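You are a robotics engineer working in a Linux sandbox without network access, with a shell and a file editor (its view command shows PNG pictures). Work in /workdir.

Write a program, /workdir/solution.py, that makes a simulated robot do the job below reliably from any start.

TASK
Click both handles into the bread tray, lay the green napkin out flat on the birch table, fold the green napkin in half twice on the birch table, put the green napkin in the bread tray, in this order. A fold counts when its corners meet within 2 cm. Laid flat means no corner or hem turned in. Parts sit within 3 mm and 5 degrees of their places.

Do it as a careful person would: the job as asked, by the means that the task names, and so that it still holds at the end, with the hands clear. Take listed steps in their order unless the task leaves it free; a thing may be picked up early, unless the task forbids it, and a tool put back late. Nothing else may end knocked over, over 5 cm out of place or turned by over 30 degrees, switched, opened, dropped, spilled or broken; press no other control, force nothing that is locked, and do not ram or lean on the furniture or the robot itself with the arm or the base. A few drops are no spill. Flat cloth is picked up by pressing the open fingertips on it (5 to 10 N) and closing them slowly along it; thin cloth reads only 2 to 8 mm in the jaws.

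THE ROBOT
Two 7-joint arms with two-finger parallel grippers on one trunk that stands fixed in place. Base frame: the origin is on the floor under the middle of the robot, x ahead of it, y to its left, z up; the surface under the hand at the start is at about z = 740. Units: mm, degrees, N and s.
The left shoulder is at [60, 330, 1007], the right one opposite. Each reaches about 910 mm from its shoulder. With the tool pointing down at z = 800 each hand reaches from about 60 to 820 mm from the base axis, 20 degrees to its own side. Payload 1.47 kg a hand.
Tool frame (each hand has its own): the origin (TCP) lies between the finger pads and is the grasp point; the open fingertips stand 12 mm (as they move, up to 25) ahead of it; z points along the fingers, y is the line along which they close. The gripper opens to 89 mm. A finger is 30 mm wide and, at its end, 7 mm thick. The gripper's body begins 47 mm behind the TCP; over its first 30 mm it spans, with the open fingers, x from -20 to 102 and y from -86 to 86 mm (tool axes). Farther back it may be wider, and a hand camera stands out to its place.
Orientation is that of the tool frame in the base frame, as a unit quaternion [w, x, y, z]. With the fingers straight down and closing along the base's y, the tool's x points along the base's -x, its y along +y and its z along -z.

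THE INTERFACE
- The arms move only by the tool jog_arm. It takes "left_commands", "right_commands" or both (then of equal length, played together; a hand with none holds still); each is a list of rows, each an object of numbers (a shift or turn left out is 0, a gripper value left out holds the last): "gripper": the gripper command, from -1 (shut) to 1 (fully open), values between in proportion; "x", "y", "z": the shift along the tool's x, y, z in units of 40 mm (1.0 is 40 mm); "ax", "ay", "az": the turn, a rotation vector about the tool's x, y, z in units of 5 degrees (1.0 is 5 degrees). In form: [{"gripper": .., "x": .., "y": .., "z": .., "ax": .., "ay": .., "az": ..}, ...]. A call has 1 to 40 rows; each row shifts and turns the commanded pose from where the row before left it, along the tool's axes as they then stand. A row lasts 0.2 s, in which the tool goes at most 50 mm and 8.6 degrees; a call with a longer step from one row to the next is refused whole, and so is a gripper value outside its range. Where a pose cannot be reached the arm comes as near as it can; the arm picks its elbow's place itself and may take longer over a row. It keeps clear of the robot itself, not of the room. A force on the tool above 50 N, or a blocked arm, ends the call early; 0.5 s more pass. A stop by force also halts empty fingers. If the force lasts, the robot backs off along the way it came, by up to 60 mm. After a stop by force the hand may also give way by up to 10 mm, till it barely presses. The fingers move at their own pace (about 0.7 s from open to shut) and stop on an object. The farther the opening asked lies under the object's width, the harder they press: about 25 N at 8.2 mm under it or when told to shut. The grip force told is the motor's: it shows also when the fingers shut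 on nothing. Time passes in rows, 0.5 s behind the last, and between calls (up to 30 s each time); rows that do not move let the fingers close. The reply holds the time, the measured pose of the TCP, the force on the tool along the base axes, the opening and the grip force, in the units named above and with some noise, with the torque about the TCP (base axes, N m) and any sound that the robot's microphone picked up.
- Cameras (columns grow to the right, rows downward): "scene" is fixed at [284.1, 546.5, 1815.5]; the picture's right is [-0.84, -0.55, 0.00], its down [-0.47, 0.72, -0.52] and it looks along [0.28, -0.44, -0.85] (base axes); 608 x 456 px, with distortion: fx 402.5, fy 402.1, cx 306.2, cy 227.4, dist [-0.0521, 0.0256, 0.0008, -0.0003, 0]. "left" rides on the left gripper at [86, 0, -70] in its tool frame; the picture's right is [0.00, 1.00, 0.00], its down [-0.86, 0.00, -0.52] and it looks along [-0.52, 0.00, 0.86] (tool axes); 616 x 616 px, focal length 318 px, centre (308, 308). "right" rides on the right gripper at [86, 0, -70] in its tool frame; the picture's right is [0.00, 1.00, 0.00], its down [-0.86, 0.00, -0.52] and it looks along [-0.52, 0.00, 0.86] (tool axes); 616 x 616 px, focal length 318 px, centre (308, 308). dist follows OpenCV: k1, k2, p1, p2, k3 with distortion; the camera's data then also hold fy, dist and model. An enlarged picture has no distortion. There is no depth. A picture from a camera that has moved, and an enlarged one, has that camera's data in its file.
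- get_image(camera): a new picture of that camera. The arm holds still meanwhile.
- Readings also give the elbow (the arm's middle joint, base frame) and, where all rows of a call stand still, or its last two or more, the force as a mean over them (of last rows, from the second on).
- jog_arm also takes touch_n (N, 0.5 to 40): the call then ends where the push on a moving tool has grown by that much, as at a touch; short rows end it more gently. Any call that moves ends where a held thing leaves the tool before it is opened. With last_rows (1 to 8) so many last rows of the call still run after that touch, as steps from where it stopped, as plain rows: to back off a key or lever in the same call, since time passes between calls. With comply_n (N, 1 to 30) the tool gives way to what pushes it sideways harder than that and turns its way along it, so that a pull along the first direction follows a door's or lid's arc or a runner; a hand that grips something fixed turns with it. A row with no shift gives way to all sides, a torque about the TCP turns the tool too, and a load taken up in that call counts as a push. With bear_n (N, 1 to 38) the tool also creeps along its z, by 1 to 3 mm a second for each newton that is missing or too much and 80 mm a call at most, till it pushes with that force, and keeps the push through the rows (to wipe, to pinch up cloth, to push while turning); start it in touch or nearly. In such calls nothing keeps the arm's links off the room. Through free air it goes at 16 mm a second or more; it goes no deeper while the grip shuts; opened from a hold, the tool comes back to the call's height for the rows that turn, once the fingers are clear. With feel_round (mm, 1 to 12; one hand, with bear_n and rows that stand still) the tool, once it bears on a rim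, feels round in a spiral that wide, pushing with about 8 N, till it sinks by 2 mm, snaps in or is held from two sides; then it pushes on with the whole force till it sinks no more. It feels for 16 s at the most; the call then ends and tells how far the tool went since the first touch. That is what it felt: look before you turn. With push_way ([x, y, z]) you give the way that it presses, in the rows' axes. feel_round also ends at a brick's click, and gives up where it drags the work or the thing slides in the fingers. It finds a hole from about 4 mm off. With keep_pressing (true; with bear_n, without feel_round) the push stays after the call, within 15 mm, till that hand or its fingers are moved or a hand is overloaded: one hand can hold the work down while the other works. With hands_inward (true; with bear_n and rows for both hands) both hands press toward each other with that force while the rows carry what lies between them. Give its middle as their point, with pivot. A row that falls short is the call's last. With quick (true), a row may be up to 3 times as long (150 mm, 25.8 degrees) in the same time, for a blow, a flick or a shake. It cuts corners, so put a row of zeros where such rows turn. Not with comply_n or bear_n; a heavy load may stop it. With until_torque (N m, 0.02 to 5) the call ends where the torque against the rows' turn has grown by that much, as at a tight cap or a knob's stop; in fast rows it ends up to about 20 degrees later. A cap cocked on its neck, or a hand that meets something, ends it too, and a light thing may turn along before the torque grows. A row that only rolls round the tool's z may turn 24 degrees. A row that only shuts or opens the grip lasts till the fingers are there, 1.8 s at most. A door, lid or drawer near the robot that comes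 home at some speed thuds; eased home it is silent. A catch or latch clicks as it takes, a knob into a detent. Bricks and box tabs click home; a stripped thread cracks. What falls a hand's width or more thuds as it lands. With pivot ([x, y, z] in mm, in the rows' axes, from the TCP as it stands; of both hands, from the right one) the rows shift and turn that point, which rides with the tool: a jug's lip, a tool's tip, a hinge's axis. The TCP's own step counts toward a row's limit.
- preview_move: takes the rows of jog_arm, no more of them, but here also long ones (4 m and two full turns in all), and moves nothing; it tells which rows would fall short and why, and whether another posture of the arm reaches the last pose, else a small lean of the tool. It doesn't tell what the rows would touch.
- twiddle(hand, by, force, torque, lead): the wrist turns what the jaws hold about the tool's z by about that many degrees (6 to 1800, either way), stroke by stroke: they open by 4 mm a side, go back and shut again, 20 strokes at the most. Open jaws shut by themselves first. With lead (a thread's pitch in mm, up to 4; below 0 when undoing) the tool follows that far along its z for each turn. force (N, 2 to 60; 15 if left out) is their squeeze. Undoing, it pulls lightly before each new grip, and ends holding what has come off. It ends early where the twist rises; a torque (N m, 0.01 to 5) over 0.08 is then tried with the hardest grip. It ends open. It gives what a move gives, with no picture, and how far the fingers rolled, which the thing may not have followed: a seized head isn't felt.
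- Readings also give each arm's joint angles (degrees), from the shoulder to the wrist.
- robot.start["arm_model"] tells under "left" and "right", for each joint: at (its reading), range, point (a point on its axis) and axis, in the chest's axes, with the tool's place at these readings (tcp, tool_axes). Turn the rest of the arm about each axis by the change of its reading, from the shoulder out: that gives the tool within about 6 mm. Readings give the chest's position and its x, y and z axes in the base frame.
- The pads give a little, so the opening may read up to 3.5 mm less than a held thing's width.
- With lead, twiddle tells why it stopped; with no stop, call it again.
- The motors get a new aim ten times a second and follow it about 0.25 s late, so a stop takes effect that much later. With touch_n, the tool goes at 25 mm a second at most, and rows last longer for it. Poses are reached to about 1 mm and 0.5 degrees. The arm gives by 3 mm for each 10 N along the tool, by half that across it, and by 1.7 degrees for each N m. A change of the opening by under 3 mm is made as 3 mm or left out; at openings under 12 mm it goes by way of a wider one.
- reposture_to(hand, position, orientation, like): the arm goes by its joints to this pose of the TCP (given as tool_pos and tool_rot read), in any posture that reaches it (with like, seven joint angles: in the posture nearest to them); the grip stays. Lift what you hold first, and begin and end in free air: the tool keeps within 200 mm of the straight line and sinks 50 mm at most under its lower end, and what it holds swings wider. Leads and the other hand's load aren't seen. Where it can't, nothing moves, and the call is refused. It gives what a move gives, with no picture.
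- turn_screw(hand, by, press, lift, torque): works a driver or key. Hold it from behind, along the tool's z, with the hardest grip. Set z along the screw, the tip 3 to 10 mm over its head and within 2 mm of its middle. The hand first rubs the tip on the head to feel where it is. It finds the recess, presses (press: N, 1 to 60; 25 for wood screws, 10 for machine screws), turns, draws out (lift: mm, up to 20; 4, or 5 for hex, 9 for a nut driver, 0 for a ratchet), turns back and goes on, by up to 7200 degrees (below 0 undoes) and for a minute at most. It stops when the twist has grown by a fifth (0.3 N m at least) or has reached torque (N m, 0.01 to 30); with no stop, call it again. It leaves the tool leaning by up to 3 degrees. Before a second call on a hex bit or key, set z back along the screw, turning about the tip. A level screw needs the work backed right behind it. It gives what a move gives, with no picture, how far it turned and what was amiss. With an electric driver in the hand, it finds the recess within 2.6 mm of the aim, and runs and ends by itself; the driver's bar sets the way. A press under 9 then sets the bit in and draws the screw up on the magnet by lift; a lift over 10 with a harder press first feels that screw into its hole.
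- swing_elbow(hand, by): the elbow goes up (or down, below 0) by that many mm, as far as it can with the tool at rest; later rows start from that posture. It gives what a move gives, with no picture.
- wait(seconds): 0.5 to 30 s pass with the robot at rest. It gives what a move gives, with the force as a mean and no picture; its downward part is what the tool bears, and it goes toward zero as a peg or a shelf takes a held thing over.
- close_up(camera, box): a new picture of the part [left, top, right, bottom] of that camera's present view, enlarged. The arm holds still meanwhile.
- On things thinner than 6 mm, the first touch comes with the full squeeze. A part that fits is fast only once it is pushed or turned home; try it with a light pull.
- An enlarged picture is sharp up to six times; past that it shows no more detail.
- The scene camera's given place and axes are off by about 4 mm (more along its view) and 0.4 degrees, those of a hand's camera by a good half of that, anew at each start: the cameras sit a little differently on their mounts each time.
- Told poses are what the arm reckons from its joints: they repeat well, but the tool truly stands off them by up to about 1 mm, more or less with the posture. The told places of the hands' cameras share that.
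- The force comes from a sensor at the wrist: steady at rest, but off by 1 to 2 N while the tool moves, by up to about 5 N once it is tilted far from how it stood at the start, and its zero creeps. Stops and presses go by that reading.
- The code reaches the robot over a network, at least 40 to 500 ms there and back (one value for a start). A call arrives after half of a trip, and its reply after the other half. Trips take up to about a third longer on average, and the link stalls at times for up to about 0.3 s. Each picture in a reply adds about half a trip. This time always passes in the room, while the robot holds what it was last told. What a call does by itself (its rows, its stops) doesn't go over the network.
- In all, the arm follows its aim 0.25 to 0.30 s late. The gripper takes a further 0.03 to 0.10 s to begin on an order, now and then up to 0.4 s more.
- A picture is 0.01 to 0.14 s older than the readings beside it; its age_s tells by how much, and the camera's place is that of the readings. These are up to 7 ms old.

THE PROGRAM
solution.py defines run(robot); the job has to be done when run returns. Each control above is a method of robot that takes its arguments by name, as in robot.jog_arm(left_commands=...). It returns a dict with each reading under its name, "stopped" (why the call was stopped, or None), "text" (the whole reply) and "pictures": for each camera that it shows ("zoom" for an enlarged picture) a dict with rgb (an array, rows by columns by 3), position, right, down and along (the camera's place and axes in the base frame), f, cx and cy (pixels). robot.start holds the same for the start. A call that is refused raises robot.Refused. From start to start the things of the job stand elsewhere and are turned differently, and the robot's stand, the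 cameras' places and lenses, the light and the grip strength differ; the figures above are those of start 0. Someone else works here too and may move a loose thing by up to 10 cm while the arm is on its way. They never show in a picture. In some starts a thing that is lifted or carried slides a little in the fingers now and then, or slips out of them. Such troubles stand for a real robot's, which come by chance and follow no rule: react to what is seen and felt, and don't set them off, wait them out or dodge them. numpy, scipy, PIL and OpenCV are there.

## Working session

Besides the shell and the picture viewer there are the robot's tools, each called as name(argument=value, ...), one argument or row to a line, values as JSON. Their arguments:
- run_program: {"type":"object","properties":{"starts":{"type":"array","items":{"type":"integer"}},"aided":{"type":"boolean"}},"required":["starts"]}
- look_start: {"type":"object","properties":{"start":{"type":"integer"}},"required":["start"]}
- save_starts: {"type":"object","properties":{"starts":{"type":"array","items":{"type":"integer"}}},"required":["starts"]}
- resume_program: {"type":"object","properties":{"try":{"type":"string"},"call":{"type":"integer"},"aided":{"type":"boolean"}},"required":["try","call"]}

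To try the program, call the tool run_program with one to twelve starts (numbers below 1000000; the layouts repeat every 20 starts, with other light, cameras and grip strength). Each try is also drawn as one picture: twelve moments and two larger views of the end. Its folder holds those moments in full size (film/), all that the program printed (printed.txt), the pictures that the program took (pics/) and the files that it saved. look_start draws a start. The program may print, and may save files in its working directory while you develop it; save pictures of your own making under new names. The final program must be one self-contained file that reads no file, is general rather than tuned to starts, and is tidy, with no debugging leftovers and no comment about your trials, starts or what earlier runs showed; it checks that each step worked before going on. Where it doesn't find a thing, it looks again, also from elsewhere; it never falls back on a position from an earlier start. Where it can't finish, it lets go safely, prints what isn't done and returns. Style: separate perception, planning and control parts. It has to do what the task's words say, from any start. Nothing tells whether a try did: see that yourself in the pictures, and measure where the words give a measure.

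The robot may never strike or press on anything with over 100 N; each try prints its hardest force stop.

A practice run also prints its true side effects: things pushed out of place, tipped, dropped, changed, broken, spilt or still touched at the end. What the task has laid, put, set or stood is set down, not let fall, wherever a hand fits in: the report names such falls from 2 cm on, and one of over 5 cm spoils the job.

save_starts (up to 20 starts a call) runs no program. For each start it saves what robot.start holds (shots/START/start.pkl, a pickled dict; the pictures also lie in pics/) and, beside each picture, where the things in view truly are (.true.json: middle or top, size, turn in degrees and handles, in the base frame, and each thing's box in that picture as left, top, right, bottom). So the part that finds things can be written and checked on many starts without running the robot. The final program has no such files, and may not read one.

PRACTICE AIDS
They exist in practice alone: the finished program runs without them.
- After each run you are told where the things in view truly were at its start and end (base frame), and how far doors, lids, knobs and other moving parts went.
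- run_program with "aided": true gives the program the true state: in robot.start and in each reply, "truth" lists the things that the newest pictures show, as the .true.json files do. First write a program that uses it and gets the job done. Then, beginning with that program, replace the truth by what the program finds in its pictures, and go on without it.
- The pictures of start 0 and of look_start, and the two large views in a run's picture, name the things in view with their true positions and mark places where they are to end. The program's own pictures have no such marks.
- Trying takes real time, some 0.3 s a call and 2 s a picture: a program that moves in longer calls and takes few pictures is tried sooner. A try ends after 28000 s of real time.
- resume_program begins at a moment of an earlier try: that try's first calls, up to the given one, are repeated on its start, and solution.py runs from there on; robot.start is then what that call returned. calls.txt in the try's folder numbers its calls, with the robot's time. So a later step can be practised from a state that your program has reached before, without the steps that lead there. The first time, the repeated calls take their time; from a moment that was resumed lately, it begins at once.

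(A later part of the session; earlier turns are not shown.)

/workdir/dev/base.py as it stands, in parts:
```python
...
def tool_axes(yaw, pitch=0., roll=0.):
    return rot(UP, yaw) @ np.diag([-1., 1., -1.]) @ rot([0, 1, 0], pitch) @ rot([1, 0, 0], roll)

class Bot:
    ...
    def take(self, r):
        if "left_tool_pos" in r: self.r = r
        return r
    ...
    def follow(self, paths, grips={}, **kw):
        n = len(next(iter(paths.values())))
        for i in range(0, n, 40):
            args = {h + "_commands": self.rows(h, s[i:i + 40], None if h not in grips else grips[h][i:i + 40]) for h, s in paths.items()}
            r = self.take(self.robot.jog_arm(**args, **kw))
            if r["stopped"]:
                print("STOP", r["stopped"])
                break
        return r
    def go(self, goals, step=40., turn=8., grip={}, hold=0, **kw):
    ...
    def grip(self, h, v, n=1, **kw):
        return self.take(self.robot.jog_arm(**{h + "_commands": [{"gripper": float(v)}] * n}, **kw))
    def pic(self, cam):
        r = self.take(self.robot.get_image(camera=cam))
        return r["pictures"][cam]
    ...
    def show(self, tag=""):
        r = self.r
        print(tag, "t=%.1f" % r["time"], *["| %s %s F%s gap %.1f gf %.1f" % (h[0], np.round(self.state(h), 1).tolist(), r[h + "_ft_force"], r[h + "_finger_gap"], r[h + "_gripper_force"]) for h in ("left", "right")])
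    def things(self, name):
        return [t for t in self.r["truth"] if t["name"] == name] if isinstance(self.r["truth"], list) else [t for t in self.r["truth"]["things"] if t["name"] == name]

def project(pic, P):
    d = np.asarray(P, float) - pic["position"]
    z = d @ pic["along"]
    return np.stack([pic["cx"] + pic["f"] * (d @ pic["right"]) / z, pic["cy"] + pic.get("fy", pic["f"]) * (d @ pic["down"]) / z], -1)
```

```bash
cd /workdir; ls runs/003_start0 runs/003_start0/*/; cat runs/003_start0/calls.txt; head -c 2500 runs/003_start0/printed.txt; cat > dev/mont.py <<'EOF'
import sys,glob
from PIL import Image, ImageDraw
def mont(files,out,cols=3,size=500):
    rows=(len(files)+cols-1)//cols
    ims=[Image.open(f).convert('RGB') for f in files]
    H=max(int(im.height*size/im.width) for im in ims)
    W=Image.new('RGB',(cols*size,rows*H))
    for i,(f,im) in enumerate(zip(files,ims)):
        im=im.resize((size,int(im.height*size/im.width)),Image.LANCZOS)
        ImageDraw.Draw(im).text((3,3),f.split('/')[1][:14]+' '+f.split('/')[-1][:-4],fill=(255,255,0),font_size=14,stroke_width=1,stroke_fill=(0,0,0))
        W.paste(im,((i%cols)*size,(i//cols)*H))
    W.save(out)
if __name__=='__main__':
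    mont(sys.argv[3:],'tmp/m.png',int(sys.argv[1]),int(sys.argv[2]))
EOF
python3 dev/mont.py 3 600 $(ls runs/003_start0/pics/*.png | grep -v 000_)
```

```text
runs/003_start0:
calls.txt
film
film.png
pics
printed.txt
solution.py

runs/003_start0/film/:
00_0s.png
01_0s.png
02_5s.png
03_5s.png
04_5s.png
05_6s.png
06_6s.png
07_12s.png
08_12s.png
09_12s.png
10_13s.png
11_13s.png

runs/003_start0/pics/:
000_left.json
000_left.png
000_right.json
000_right.png
000_scene.json
000_scene.png
003_right.json
003_right.png
004_left.json
004_left.png
005_scene.json
005_scene.png
007_right.json
007_right.png
008_zoom.json
008_zoom.png
011_right.json
011_right.png
012_zoom.json
012_zoom.png
1 5.3 s jog_arm
2 5.5 s get_image
3 5.8 s get_image
4 6.0 s get_image
5 9.3 s jog_arm
6 9.4 s get_image
7 9.7 s close_up
8 11.9 s jog_arm
9 12.1 s get_image
10 12.4 s close_up
dict_keys(['stopped', 'text', 'time', 'left_tool_pos', 'left_tool_rot', 'left_ft_force', 'left_moment', 'left_finger_gap', 'left_gripper_force', 'left_joint angles', 'left_elbow', 'right_tool_pos', 'right_tool_rot', 'right_ft_force', 'right_moment', 'right_finger_gap', 'right_gripper_force', 'right_joint angles', 'right_elbow', 'chest position', 'chest axes', 'truth', 'pictures', 'arm_model']) [{'name': 'bread tray', 'centre': [411.0, -391.0, 756.0], 'size': [272.0, 256.0, 32.0], 'yaw': -92.0, 'tilt': 0, 'foot_top_z': [740.0, 772.0]}, {'name': 'brass handle', 'centre': [626.0, -457.0, 779.0], 'size': [12.0, 92.0, 65.0], 'yaw': 175.0, 'tilt': 0, 'foot_top_z': [746.0, 811.0]}, {'name': 'brass handle', 'centre': [636.0, -337.0, 779.0], 'size': [12.0, 92.0, 65.0], 'yaw': 175.0, 'tilt': 0, 'foot_top_z': [746.0, 811.0]}, {'name': 'green napkin', 'centre': [487.0, 274.0, 763.0], 'corners': [[409.0, 208.0, 760.0], [592.0, 179.0, 741.0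], [591.0, 320.0, 749.0], [429.0, 353.0, 760.0]], 'top_z': 807.0, 'own_corners': [[402.0, 223.0, 741.0], [449.0, 339.0, 741.0], [429.0, 309.0, 795.0], [592.0, 179.0, 741.0]], 'lies_open': 0.22}, {'name': 'bread tray', 'top': [411.0, -391.0, 748.0], 'size': [242.0, 240.0], 'yaw': -92.0}, {'name': 'handle block', 'centre': [631.0, -397.0, 753.0], 'size': [230.0, 60.0, 26.0], 'yaw': -95.0, 'tilt': 0, 'foot_top_z': [740.0, 766.0]}]
 t=0.0 | l [446.7, 118.8, 1001.1, 0.0, 0.1, -0.0] F[0.0, 0.0, 0.0] gap 88.9 gf 0.1 | r [330.9, -624.9, 981.5, 0.0, 0.0, -0.0] F[0.0, 0.0, 0.0] gap 88.9 gf 0.0
time: 5.3
left_tool_pos: [480.6, 250.0, 1000.4]
left_tool_rot: [0.0, 0.985, 0.002, -0.175]
left_ft_force: [0.3, 0.0, 0.2]
left_moment: [-0.01, 0.03, 0.0]
left_finger_gap: 88.9
left_gripper_force: 0.0
left_joint angles: [21.2, 7.8, -13.1, 100.5, 4.4, 91.9, 7.5]
left_elbow: [149.0, 307.8, 1290.0]
right_tool_pos: [479.9, -400.2, 999.8]
right_tool_rot: [0.001, 0.985, 0.0, -0.174]
right_ft_force: [1.1, -0.3, -0.4]
right_moment: [0.04, 0.17, 0.0]
right_finger_gap: 88.9
right_gripper_force: 0.0
right_joint angles: [-11.5, 7.1, 3.8, 101.2, -3.2, 91.6, -7.1]
right_elbow: [147.1, -343.8, 1291.1]
left joints allow a turn about the tool's z of: [180.0, -170.0]
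right joints allow a turn about the tool's z of: [180.0, -170.0]
chest position: [-0.0, -0.0, 1007.0]
chest axes: [[1.0, 0.0, 0.0], [0.0, 1.0, 0.0], [0.0, 0.0, 1.0]] dict_keys(['stopped', 'text', 'time', 'left_tool_pos', 'left_tool_rot', 'left_ft_force', 'left_moment', 'left_finger_gap', 'left_gripper_force', '
```

View /workdir/tmp/m.png

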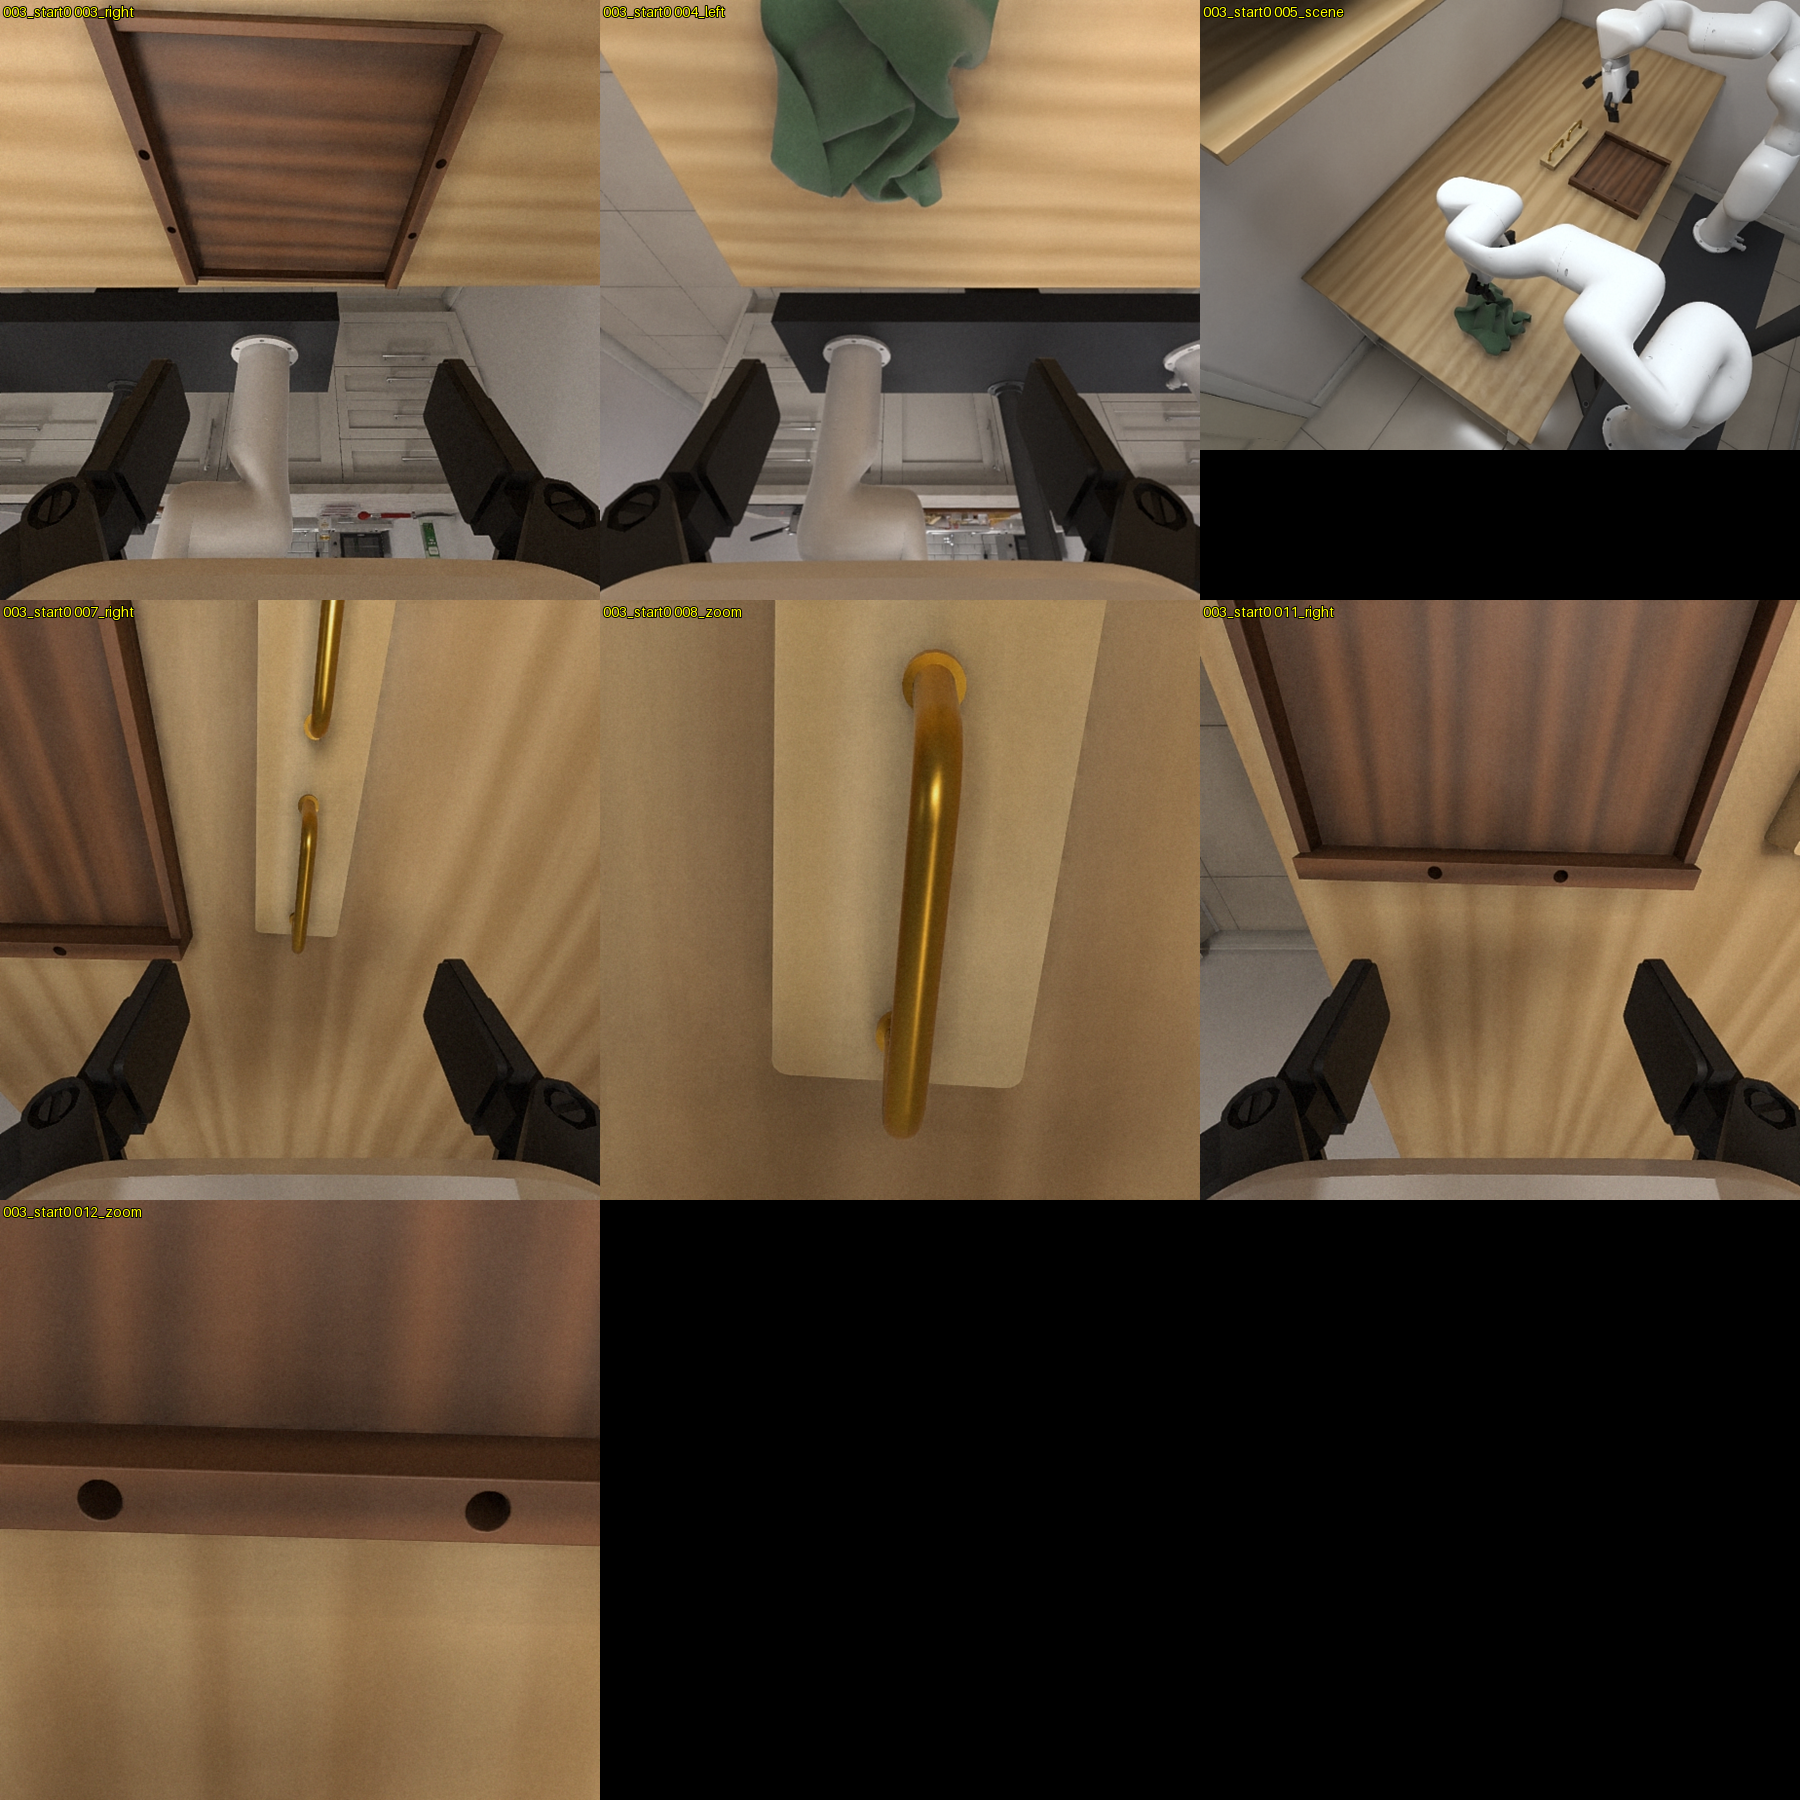

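```bash
cd /workdir; cat >> dev/base.py <<'EOF'

def gv(mm):
    return mm / 44.45 - 1

def nap(b, tag=""):
    t = b.things("green napkin")
    if not t:
        print(tag, "napkin not in view"); return None
    t = t[0]
    C = np.array(t["own_corners"])
    print(tag, "nap", C.astype(int).tolist(), "open", t["lies_open"], "top", t["top_z"], "sides", np.linalg.norm(C - np.roll(C, -1, 0), axis=1).round().tolist())
    return C
EOF
cat > dev/e2.py <<'EOF'
def run(robot):
    b = Bot(robot)
    t0 = time.time()
    b.go({"right": [450, -250, 1000, 180, 0], "left": [480, 20, 900, 180, 0]})
    for mm in (88.9, 60, 40, 20, 5):
        b.go({"left": [480, 20, 775, 180]}, grip={"left": gv(mm)}, hold=3)
        r = b.go({"left": [480, 20, 745, 180]}, step=2, touch_n=3)
        b.show("touch %s" % mm)
    b.go({"left": [480, 20, 850, 180]}, grip={"left": gv(40)})
    print(time.time() - t0)
    b.go({"left": [540, 260, 1000, 180, 30]})
    b.pic("left")
    C = nap(b)
    c = C[3]
    d = np.array([487, 274]) - c[:2]; d /= np.linalg.norm(d)
    p = c[:2] + d * 25
    yaw = (math.degrees(math.atan2(d[1], d[0])) - 90) % 180 + 90 * 0
    if yaw < 90: yaw += 180
    b.go({"left": [*p, 820, yaw]})
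    b.pic("left")
    b.go({"left": [*p, 775, yaw]})
    r = b.go({"left": [*p, 745, yaw]}, step=2, touch_n=4)
    b.show("touch")
    r = b.take(robot.jog_arm(left_commands=[{"gripper": gv(40)}] * 2 + [{"gripper": gv(m)} for m in np.linspace(40, 0, 10)] + [{"gripper": -1}] * 2, bear_n=7))
    print(r["text"])
    b.show("closed")
    print(time.time() - t0)
    b.pic("left")
    b.go({"left": [*p, 850, yaw]}, step=20)
    b.pic("left"); nap(b)
    b.go({"left": [500, 150, 1250, yaw], "right": [480, -250, 1000, 270, -50]}, step=30)
    b.show("up")
    b.pic("right"); nap(b)
    b.pic("left")
    b.pic("scene"); nap(b)
    print(time.time() - t0)
EOF
cat dev/base.py dev/e2.py > solution.py
```

```text
(no output)
```

run_program(
  starts=[0],
  aided=true,
)

```text
start 0: the program ran to its end; ended at 49 s after 26 calls; force stops 0; side effects: bread napkin is still touched; picture: runs/004_start0/film.png
truly, at the start (base frame, mm): bread tray middle [411.0, -391.0, 756.0], turned -92.0 degrees; brass handle middle [626.0, -457.0, 779.0], turned 175.0 degrees; brass handle middle [636.0, -337.0, 779.0], turned 175.0 degrees; green napkin middle [487.0, 274.0, 763.0], its own corners [[402.0, 223.0, 741.0], [449.0, 339.0, 741.0], [429.0, 309.0, 795.0], [592.0, 179.0, 741.0]], 22% lying open; bread tray top [411.0, -391.0, 748.0], turned -92.0 degrees; handle block middle [631.0, -397.0, 753.0], turned -95.0 degrees
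truly, at the end (base frame, mm): bread tray middle [411.0, -391.0, 756.0], turned -92.0 degrees; brass handle middle [626.0, -457.0, 779.0], turned 175.0 degrees; brass handle middle [636.0, -337.0, 779.0], turned 175.0 degrees; green napkin middle [501.0, 145.0, 999.0], its own corners [[536.0, 90.0, 929.0], [506.0, 166.0, 791.0], [487.0, 185.0, 923.0], [506.0, 148.0, 1219.0]], 13% lying open; birch table top [646.0, -330.0, 740.0], turned -90.0 degrees; bread tray top [411.0, -391.0, 748.0], turned -92.0 degrees; handle block middle [631.0, -397.0, 753.0], turned -95.0 degrees
449.2, -249.7, 999.9, 179.9, 0.1, -0.2] F[0.2, 0.0, 0.0] gap 88.9 gf 0.1
STOP stopped in row 7 (left hand): the force on the tool changed by as much as was asked; the commanded pose now lies on the row's line, as far along as the tool got
touch 5 t=26.6 | l [480.4, 19.6, 764.1, 179.7, 0.1, 0.2] F[0.4, -0.1, 0.4] gap 4.3 gf 0.0 | r [449.2, -249.7, 999.9, 179.9, 0.1, -0.2] F[0.2, 0.1, 0.1] gap 88.9 gf 0.1
24.528233528137207
 nap [[402, 223, 741], [449, 339, 741], [429, 309, 795], [592, 179, 741]] open 0.22 top 807.0 sides [125.0, 65.0, 215.0, 195.0]
STOP stopped in row 8 (left hand): the force on the tool changed by as much as was asked; the commanded pose now lies on the row's line, as far along as the tool got
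touch t=36.5 | l [574.0, 196.2, 764.8, 227.9, 0.3, 0.0] F[-0.2, -0.1, 0.9] gap 40.6 gf 0.1 | r [449.2, -249.7, 999.9, 179.9, 0.1, -0.2] F[0.0, 0.3, 0.1] gap 88.9 gf 0.0
time: 41.9
left_tool_pos: [574.8, 196.4, 765.3]
left_tool_rot: [0.001, 0.914, 0.406, 0.003]
left_ft_force: [-0.6, 0.2, 6.2]
left_mean force: [-0.69, 0.46, 6.88]
left_moment: [0.01, 0.05, -0.01]
left_finger_gap: 2.0
left_gripper_force: 24.7
left_joint angles: [29.8, 29.8, -15.8, 114.1, 12.7, 37.4, 53.8]
left_elbow: [232.1, 248.1, 1236.0]
right_tool_pos: [449.1, -249.7, 999.9]
right_tool_rot: [0.002, 1.0, -0.001, 0.001]
right_ft_force: [0.0, 0.3, -0.1]
right_mean force: [-0.16, 0.25, 0.04]
right_moment: [-0.06, 0.0, 0.02]
right_finger_gap: 88.9
right_gripper_force: 0.0
right_joint angles: [3.8, -15.1, 7.2, 127.1, 1.8, 67.9, 10.2]
right_elbow: [32.9, -325.0, 1302.9]
left joints allow a turn about the tool's z of: [270.0, -150.0]
chest position: [-0.1, -0.0, 1007.0]
chest axes: [[1.0, 0.0, 0.0001], [0.0, 1.0, 0.0], [-0.0001, 0.0, 1.0]]
closed t=41.9 | l [574.8, 196.4, 765.3, 227.9, 0.3, -0.2] F[-0.6, 0.2, 6.2] gap 2.0 gf 24.7 | r [449.1, -249.7, 999.9, 179.9, 0.1, -0.2] F[0.0, 0.3, -0.1] gap 88.9 gf 0.0
64.48054909706116
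 nap [[402, 223, 741], [450, 339, 741], [435, 312, 790], [577, 194, 815]] open 0.23 top 834.0 sides [126.0, 58.0, 186.0, 192.0]
up t=47.7 | l [501.2, 150.6, 1249.9, 227.9, -0.3, 0.1] F[0.1, -0.2, -0.6] gap 2.0 gf 25.0 | r [480.3, -249.4, 1000.3, 270.2, -50.2, 0.1] F[-0.3, 0.6, 1.2] gap 88.9 gf 0.1
 nap [[529, 83, 929], [508, 175, 793], [513, 215, 921], [506, 148, 1219]] open 0.14 top 1238.0 sides [166.0, 134.0, 306.0, 298.0]
 nap [[529, 83, 929], [508, 175, 793], [513, 215, 921], [506, 148, 1219]] open 0.14 top 1238.0 sides [166.0, 134.0, 306.0, 298.0]
101.85872864723206
```

```bash
cd /workdir; grep "^touch" runs/004_start0/printed.txt | cut -c1-110; python3 dev/mont.py 3 500 $(ls runs/004_start0/pics/*.png | grep -v 000_)
```

```text
touch 88.9 t=10.9 | l [480.4, 20.4, 751.8, 179.5, 0.3, 0.1] F[0.0, 0.1, 0.6] gap 88.9 gf 0.1 | r [449.2, -249.
touch 60 t=15.1 | l [479.7, 19.7, 760.6, 180.3, -0.2, -0.1] F[0.1, 0.0, 0.5] gap 60.1 gf 0.3 | r [449.2, -249.
touch 40 t=18.9 | l [480.5, 19.9, 763.6, 179.8, 0.2, 0.2] F[0.4, -0.1, 0.4] gap 40.2 gf 0.1 | r [449.2, -249.7
touch 20 t=22.7 | l [479.2, 20.1, 764.7, 180.3, -0.2, -0.1] F[-0.3, 0.1, 0.8] gap 19.9 gf 0.1 | r [449.2, -249
touch 5 t=26.6 | l [480.4, 19.6, 764.1, 179.7, 0.1, 0.2] F[0.4, -0.1, 0.4] gap 4.3 gf 0.0 | r [449.2, -249.7, 
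touch t=36.5 | l [574.0, 196.2, 764.8, 227.9, 0.3, 0.0] F[-0.2, -0.1, 0.9] gap 40.6 gf 0.1 | r [449.2, -249.7,
```

View /workdir/tmp/m.png

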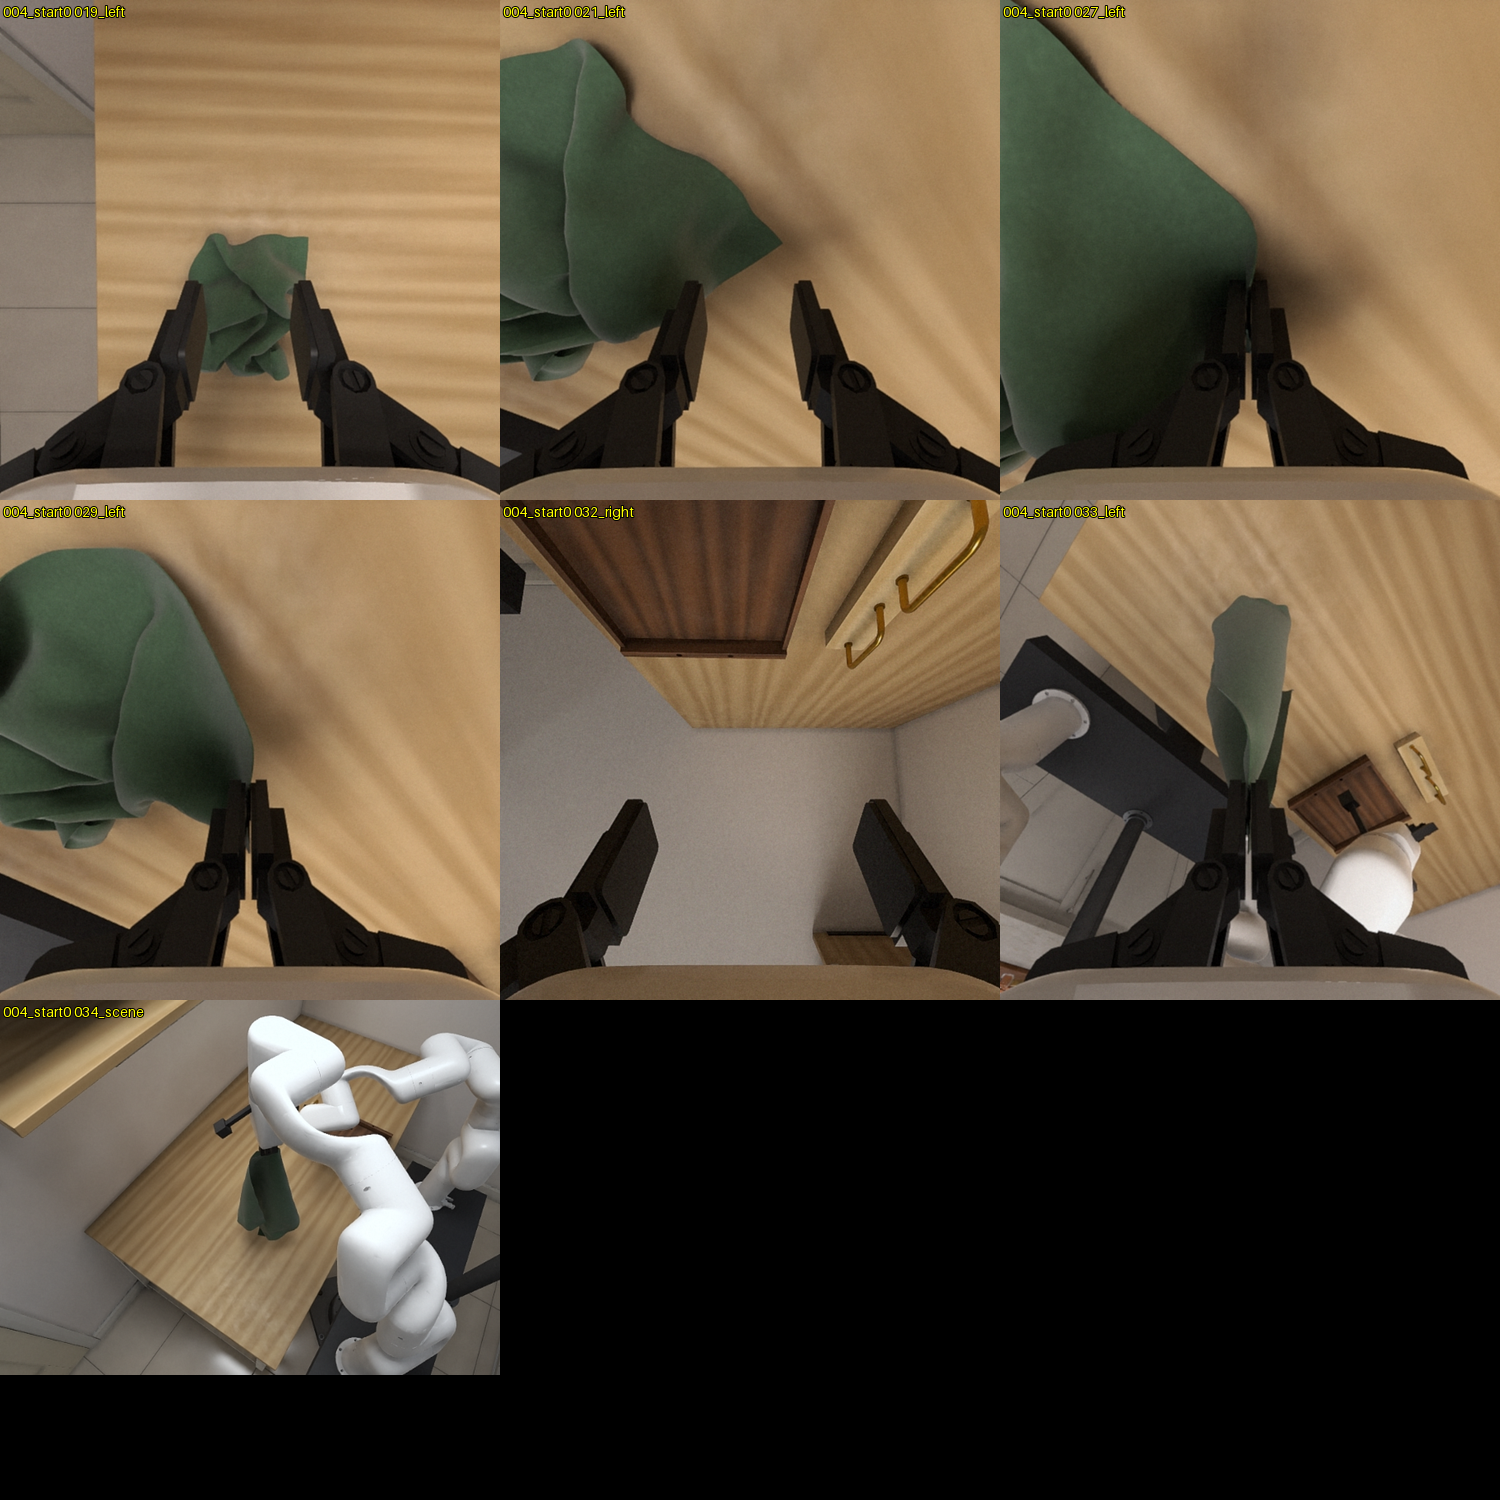

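```bash
cd /workdir; cat >> dev/base.py <<'EOF'

TABLE = 740.
CAM = np.array([86., 0., -70.])
def look_down(b, h, xy, yaw=180., height=520., pitch=12., other=None):
    R = tool_axes(yaw, pitch)
    p = np.array([xy[0], xy[1], TABLE + height]) - R @ CAM
    goals = {h: [*p, yaw, pitch, 0]}
    if other: goals.update(other)
    b.go(goals, step=48, turn=8.4)
    return b.pic(h)

def ortho(pic, c, half=300, s=1.0, z=741.):
    g = np.arange(-half, half, s)
    X, Y = np.meshgrid(c[0] - g, c[1] - g, indexing="ij")
    uv = project(pic, np.dstack([X, Y, np.full_like(X, z)])).astype(np.float32)
    return cv2.remap(pic["rgb"], uv[..., 0] - .5, uv[..., 1] - .5, cv2.INTER_CUBIC)

def snap(b, pic, c, name):
    im = ortho(pic, c).copy()
    t = b.things("green napkin")
    if t:
        for k, q in enumerate(t[0]["own_corners"]):
            d = np.array(q) - pic["position"]
            q2 = pic["position"] + d * (741 - pic["position"][2]) / d[2]
            u = (int(c[1] - q2[1] + 300), int(c[0] - q2[0] + 300))
            cv2.circle(im, u, 7, (255, 0, 0), 1)
            cv2.putText(im, "%d:%d" % (k, q[2] - 740), (u[0] + 8, u[1]), 0, .5, (255, 255, 255), 1)
        cv2.putText(im, "open %.2f" % t[0]["lies_open"], (5, 590), 0, .7, (0, 0, 255), 2)
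    cv2.imwrite(name + ".png", im[..., ::-1])

def pinch(b, h, p, yaw, width=40, z0=830, force=7):
    b.go({h: [*p, z0, yaw]}, grip={h: gv(width)}, step=48, turn=8.4)
    b.go({h: [*p, 776, yaw]}, step=25)
    b.go({h: [*p, 755, yaw]}, step=4, touch_n=4)
    b.take(b.robot.jog_arm(**{h + "_commands": [{"gripper": gv(width)}] * 1 + [{"gripper": gv(m)} for m in np.linspace(width, 0, 7)[1:]] + [{"gripper": -1}] * 2}, bear_n=force))
    b.show("pinched")

def near_yaw(a, centre, period=180):
    return a + period * round((centre - a) / period)

def line(a, c, n):
    a, c = np.array(a, float), np.array(c, float)
    return [a + (c - a) * (i + 1) / n for i in range(n)]
EOF
sed -i 's/print("STOP", r\["stopped"\])/"touch_n" in kw or print("STOP", r["stopped"])/' dev/base.py
cat > dev/e3.py <<'EOF'
def run(robot):
    b = Bot(robot)
    t0 = time.time()
    c = b.things("green napkin")[0]["centre"][:2]
    pic = look_down(b, "left", c, other={"right": [400, -450, 1050, 180, 0]})
    snap(b, pic, c, "a0")
    C = nap(b)
    d = np.linalg.norm(C[:, :2] - c, axis=1)
    k = np.argmax(d)
    u = (c - C[k, :2]) / d[k]
    p = C[k, :2] + 22 * u
    yaw = near_yaw(math.degrees(math.atan2(u[1], u[0])), 180)
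    pinch(b, "left", p, yaw, 35)
    for it in range(2):
        b.go({"left": [480, -80, 1230, 180], "right": [380, -480, 1000, 120, -50]}, step=40)
        b.take(robot.wait(seconds=1))
        b.pic("right"); C = nap(b, "hang")
        path = line([480, -80, 1230, 180, 0, 0], [480, -80, 1190, 180, 0, 0], 2) + line([480, -80, 1190, 180, 0, 0], [480, 340, 775, 180, 0, 0], 18) + line([480, 340, 775, 180, 0, 0], [480, 370, 770, 180, 0, 0], 2)
        b.follow({"left": path})
        b.grip("left", gv(50), 2)
        b.go({"left": [480, 370, 850, 180]})
        c = [480, 150]
        pic = look_down(b, "left", c)
        snap(b, pic, c, "a%d" % (it + 1))
        C = nap(b, "laid")
        if it == 0:
            k = np.argmin(C[:, 1])
            u = np.array(b.things("green napkin")[0]["centre"][:2]) - C[k, :2]; u /= np.linalg.norm(u)
            pinch(b, "left", C[k, :2] + 22 * u, near_yaw(math.degrees(math.atan2(u[1], u[0])), 150), 35)
    print(time.time() - t0)
EOF
cat dev/base.py dev/e3.py > solution.py
```

```text
(no output)
```

run_program(
  starts=[1,2,7,9],
  aided=true,
)

```text
start 1: the program crashed; ended at 52 s after 22 calls; force stops 0; side effects: bread napkin is still touched; picture: runs/005_start1/film.png
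truly, at the start (base frame, mm): bread tray middle [364.0, -325.0, 756.0], turned -89.0 degrees; brass handle middle [565.0, -394.0, 779.0], turned 179.0 degrees; brass handle middle [568.0, -274.0, 779.0], turned 179.0 degrees; green napkin middle [505.0, 382.0, 761.0], its own corners [[407.0, 346.0, 741.0], [475.0, 445.0, 744.0], [465.0, 454.0, 743.0], [597.0, 286.0, 741.0]], 24% lying open; birch table top [596.0, -280.0, 740.0], turned -90.0 degrees; bread tray top [364.0, -325.0, 748.0], turned -89.0 degrees; handle block middle [566.0, -334.0, 753.0], turned -91.0 degrees
truly, at the end (base frame, mm): bread tray middle [364.0, -325.0, 756.0], turned -89.0 degrees; brass handle middle [568.0, -274.0, 779.0], turned 179.0 degrees; green napkin middle [460.0, -80.0, 1009.0], its own corners [[453.0, -57.0, 887.0], [432.0, -20.0, 829.0], [458.0, -74.0, 961.0], [492.0, -84.0, 1034.0]], 14% lying open; birch table top [596.0, -280.0, 740.0], turned -90.0 degrees; bread tray top [364.0, -325.0, 748.0], turned -89.0 degrees; handle block middle [566.0, -334.0, 753.0], turned -91.0 degrees
 nap [[407, 346, 741], [475, 445, 744], [465, 454, 743], [597, 286, 741]] open 0.24 top 806.0 sides [120.0, 13.0, 214.0, 199.0]
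pinched t=19.0 | l [583.8, 301.9, 766.3, 133.8, 0.4, 0.3] F[-1.2, -0.4, 7.2] gap 4.8 gf 3.5 | r [399.8, -450.4, 1050.1, 179.9, -0.1, 0.1] F[-0.2, -0.2, 0.0] gap 88.8 gf 0.1
hang nap [[465, -14, 892], [417, 5, 773], [456, -64, 884], [491, -53, 1139]] open 0.13 top 1178.0 sides [130.0, 136.0, 258.0, 251.0]
laid nap [[478, -16, 741], [407, 27, 744], [466, -75, 741], [567, -96, 764]] open 0.2 top 804.0 sides [83.0, 118.0, 106.0, 122.0]
pinched t=47.0 | l [549.0, -87.5, 770.6, 155.5, 0.3, -0.3] F[0.8, 0.6, 7.5] gap 3.9 gf 28.1 | r [381.3, -478.3, 1002.9, 123.8, -46.9, 0.1] F[-1.3, -0.1, 0.4] gap 88.8 gf 0.0
hang nap [[454, -59, 886], [423, -22, 829], [459, -76, 961], [493, -84, 1034]] open 0.14 top 1139.0 sides [75.0, 147.0, 81.0, 155.0]
Traceback (most recent call last):
  File "solution.py", line 160, in run
    b.follow({"left": path})
    ~~~~~~~~^^^^^^^^^^^^^^^^
  File "solution.py", line 54, in follow
    r = self.take(self.robot.jog_arm(**args, **kw))
                  ~~~~~~~~~~~~~~~~~~^^^^^^^^^^^^^^
Refused: row 1 steps farther than a row can; nothing moved

start 2: the program crashed; ended at 47 s after 22 calls; force stops 0; side effects: bread napkin is still touched; picture: runs/005_start2/film.png
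truly, at the start (base frame, mm): bread tray middle [408.0, -388.0, 756.0], turned -95.0 degrees; brass handle middle [631.0, -459.0, 779.0], turned -175.0 degrees; brass handle middle [620.0, -339.0, 779.0], turned -175.0 degrees; green napkin middle [501.0, 321.0, 761.0], its own corners [[408.0, 286.0, 741.0], [465.0, 387.0, 741.0], [472.0, 339.0, 752.0], [552.0, 218.0, 741.0]], 21% lying open; birch table top [646.0, -330.0, 740.0], turned -90.0 degrees; bread tray top [408.0, -388.0, 748.0], turned -95.0 degrees
truly, at the end (base frame, mm): bread tray middle [408.0, -388.0, 756.0], turned -95.0 degrees; brass handle middle [631.0, -459.0, 779.0], turned -175.0 degrees; brass handle middle [620.0, -339.0, 779.0], turned -175.0 degrees; green napkin middle [449.0, -83.0, 925.0], its own corners [[474.0, -139.0, 820.0], [443.0, -5.0, 741.0], [474.0, -134.0, 850.0], [502.0, -105.0, 1128.0]], 13% lying open; birch table top [646.0, -330.0, 740.0], turned -90.0 degrees; bread tray top [408.0, -388.0, 748.0], turned -95.0 degrees; handle block middle [626.0, -399.0, 753.0], turned -85.0 degrees
 nap [[408, 286, 741], [465, 387, 741], [472, 339, 752], [552, 218, 741]] open 0.21 top 806.0 sides [116.0, 50.0, 145.0, 159.0]
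pinched t=15.2 | l [545.3, 238.0, 766.0, 116.2, -0.1, 0.6] F[0.6, 0.6, 6.8] gap 12.6 gf 13.8 | r [399.3, -450.4, 1051.2, 180.0, 0.0, -0.1] F[-0.2, 0.2, -0.1] gap 88.8 gf 0.1
hang nap [[482, -121, 858], [492, 44, 741], [491, -98, 836], [501, -54, 1167]] open 0.13 top 1170.0 sides [203.0, 171.0, 334.0, 317.0]
laid nap [[476, -118, 741], [494, 44, 743], [480, -99, 740], [473, -214, 741]] open 0.21 top 810.0 sides [163.0, 144.0, 115.0, 96.0]
pinched t=41.3 | l [474.6, -192.7, 764.9, 89.7, 0.1, 0.6] F[0.1, 0.2, 7.3] gap 1.9 gf 20.7 | r [381.9, -477.8, 1003.6, 124.1, -46.6, 0.2] F[-0.1, 0.2, -0.2] gap 88.8 gf 0.1
hang nap [[471, -138, 820], [443, -5, 741], [471, -133, 849], [502, -105, 1128]] open 0.13 top 1128.0 sides [157.0, 170.0, 282.0, 311.0]
Traceback (most recent call last):
  File "solution.py", line 160, in run
    b.follow({"left": path})
    ~~~~~~~~^^^^^^^^^^^^^^^^
  File "solution.py", line 54, in follow
    r = self.take(self.robot.jog_arm(**args, **kw))
                  ~~~~~~~~~~~~~~~~~~^^^^^^^^^^^^^^
Refused: row 1 steps farther than a row can; nothing moved

start 7: the program crashed; ended at 21 s after 10 calls; force stops 0; side effects: bread napkin is still touched; picture: runs/005_start7/film.png
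truly, at the start (base frame, mm): bread tray middle [359.0, -350.0, 756.0], turned -84.0 degrees; brass handle middle [586.0, -410.0, 779.0], turned -167.0 degrees; brass handle middle [559.0, -293.0, 779.0], turned -167.0 degrees; green napkin middle [513.0, 373.0, 761.0], its own corners [[432.0, 320.0, 741.0], [472.0, 429.0, 742.0], [465.0, 409.0, 775.0], [659.0, 320.0, 744.0]], 22% lying open; birch table top [596.0, -280.0, 740.0], turned -90.0 degrees; bread tray top [359.0, -350.0, 748.0], turned -84.0 degrees; handle block middle [573.0, -351.0, 753.0], turned -77.0 degrees
truly, at the end (base frame, mm): bread tray middle [359.0, -350.0, 756.0], turned -84.0 degrees; brass handle middle [586.0, -410.0, 779.0], turned -167.0 degrees; brass handle middle [559.0, -293.0, 779.0], turned -167.0 degrees; green napkin middle [498.0, -25.0, 911.0], its own corners [[545.0, -25.0, 817.0], [430.0, 40.0, 756.0], [551.0, 9.0, 841.0], [506.0, -38.0, 1169.0]], 13% lying open; birch table top [596.0, -280.0, 740.0], turned -90.0 degrees; bread tray top [359.0, -350.0, 748.0], turned -84.0 degrees; handle block middle [573.0, -351.0, 753.0], turned -77.0 degrees
 nap [[432, 320, 741], [472, 429, 742], [465, 409, 775], [659, 320, 744]] open 0.22 top 799.0 sides [116.0, 39.0, 216.0, 227.0]
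pinched t=14.7 | l [640.3, 327.2, 765.8, 160.0, 0.3, 0.4] F[0.2, 0.2, 7.1] gap 1.7 gf 27.9 | r [399.5, -450.3, 1050.1, 179.8, 0.1, 0.0] F[-0.1, -0.1, 0.1] gap 88.8 gf 0.0
hang nap [[550, -48, 818], [430, 40, 756], [560, -11, 841], [506, -38, 1169]] open 0.13 top 1169.0 sides [161.0, 163.0, 334.0, 354.0]
Traceback (most recent call last):
  File "solution.py", line 160, in run
    b.follow({"left": path})
    ~~~~~~~~^^^^^^^^^^^^^^^^
  File "solution.py", line 54, in follow
    r = self.take(self.robot.jog_arm(**args, **kw))
                  ~~~~~~~~~~~~~~~~~~^^^^^^^^^^^^^^
Refused: row 1 steps farther than a row can; nothing moved

start 9: the program ran to its end; ended at 63 s after 26 calls; force stops 0; side effects: none; picture: runs/005_start9/film.png
truly, at the start (base frame, mm): bread tray middle [356.0, -317.0, 756.0], turned -96.0 degrees; brass handle middle [582.0, -409.0, 779.0], turned -175.0 degrees; brass handle middle [571.0, -289.0, 779.0], turned -175.0 degrees; green napkin middle [470.0, 330.0, 760.0], its own corners [[381.0, 290.0, 741.0], [422.0, 406.0, 741.0], [448.0, 357.0, 774.0], [529.0, 254.0, 741.0]], 23% lying open; birch table top [596.0, -280.0, 740.0], turned -90.0 degrees; bread tray top [356.0, -317.0, 748.0], turned -96.0 degrees; handle block middle [576.0, -349.0, 753.0], turned -85.0 degrees
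truly, at the end (base frame, mm): bread tray middle [356.0, -317.0, 756.0], turned -96.0 degrees; brass handle middle [582.0, -409.0, 779.0], turned -175.0 degrees; brass handle middle [571.0, -289.0, 779.0], turned -175.0 degrees; green napkin middle [483.0, -69.0, 759.0], its own corners [[338.0, -80.0, 742.0], [526.0, -109.0, 742.0], [596.0, -118.0, 741.0], [503.0, -112.0, 743.0]], 23% lying open; birch table top [596.0, -280.0, 740.0], turned -90.0 degrees; bread tray top [356.0, -317.0, 748.0], turned -96.0 degrees; handle block middle [576.0, -349.0, 753.0], turned -85.0 degrees
 nap [[381, 290, 741], [422, 406, 741], [448, 357, 774], [529, 254, 741]] open 0.23 top 800.0 sides [123.0, 65.0, 135.0, 152.0]
pinched t=19.4 | l [402.9, 298.3, 768.9, 204.2, 0.2, -0.3] F[0.1, -0.9, 6.8] gap 6.8 gf 3.7 | r [400.0, -450.0, 1050.6, 179.9, -0.1, 0.2] F[0.2, 0.0, 0.1] gap 88.8 gf 0.1
hang nap [[434, -32, 1119], [512, -17, 934], [557, 12, 839], [498, -74, 947]] open 0.11 top 1186.0 sides [201.0, 109.0, 150.0, 188.0]
laid nap [[382, -121, 741], [501, -51, 748], [566, 31, 741], [483, -84, 740]] open 0.26 top 786.0 sides [138.0, 105.0, 142.0, 108.0]
pinched t=48.4 | l [398.9, -106.9, 769.0, 222.5, 0.0, -0.0] F[-0.6, 0.5, 6.8] gap 8.1 gf 5.9 | r [381.4, -478.1, 1003.2, 124.0, -46.5, 0.1] F[1.4, -0.7, 0.6] gap 88.8 gf 0.1
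hang nap [[438, -93, 1107], [550, -98, 946], [575, -111, 899], [497, -94, 1001]] open 0.11 top 1162.0 sides [196.0, 55.0, 130.0, 121.0]
laid nap [[338, -80, 742], [526, -109, 742], [596, -118, 741], [503, -112, 743]] open 0.23 top 794.0 sides [190.0, 71.0, 93.0, 168.0]
236.2547812461853
```

```bash
cd /workdir; ls runs; ls runs/005*
```

```text
002_start1
003_start0
004_start0
005_start1
005_start2
005_start7
005_start9
runs/005_start1:
a0.png
a1.png
calls.txt
film
film.png
pics
printed.txt
solution.py

runs/005_start2:
a0.png
a1.png
calls.txt
film
film.png
pics
printed.txt
solution.py

runs/005_start7:
a0.png
calls.txt
film
film.png
pics
printed.txt
solution.py

runs/005_start9:
a0.png
a1.png
a2.png
calls.txt
film
film.png
pics
printed.txt
solution.py
```

View /workdir/runs/005_start9/film.png

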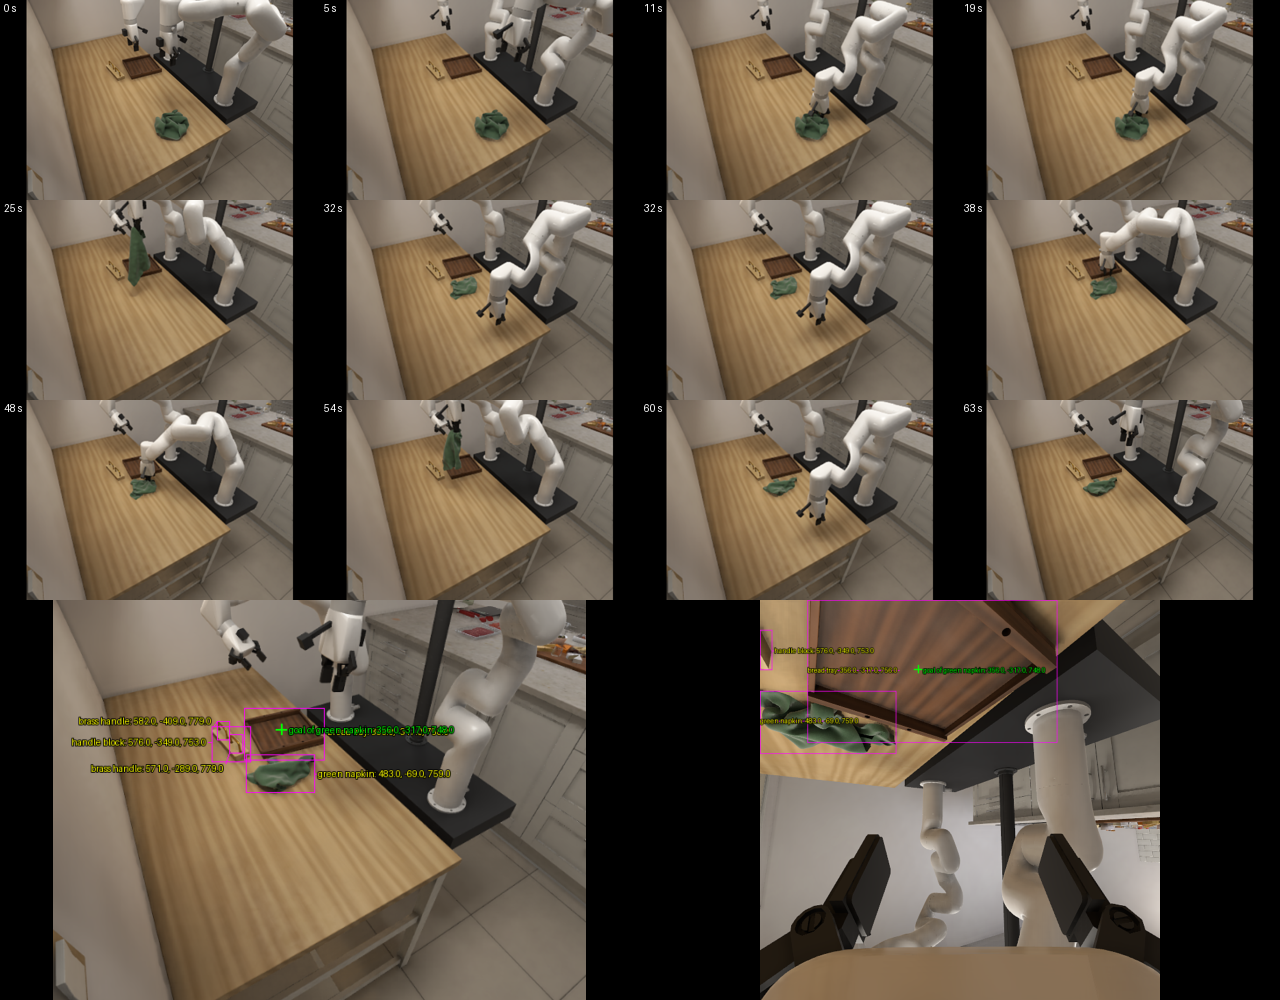

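```bash
cd /workdir; cat runs/005_start9/calls.txt | tr '\n' ';'; python3 dev/mont.py 4 400 runs/005_start*/a0.png $(ls runs/005_start[279]/pics/*right.png | grep -v 000_ | head -4)
```

```text
1 5.1 s jog_arm;2 5.3 s get_image;3 8.0 s jog_arm;4 9.4 s jog_arm;5 11.0 s jog_arm;6 19.4 s jog_arm;7 23.5 s jog_arm;8 25.2 s wait;9 25.4 s get_image;10 26.5 s jog_arm;11 28.0 s jog_arm;12 32.1 s jog_arm;13 34.6 s jog_arm;14 34.8 s get_image;15 37.5 s jog_arm;16 38.9 s jog_arm;17 40.5 s jog_arm;18 48.4 s jog_arm;19 51.6 s jog_arm;20 53.3 s wait;21 53.5 s get_image;22 54.6 s jog_arm;23 56.1 s jog_arm;24 60.0 s jog_arm;25 62.6 s jog_arm;26 62.8 s get_image;
```

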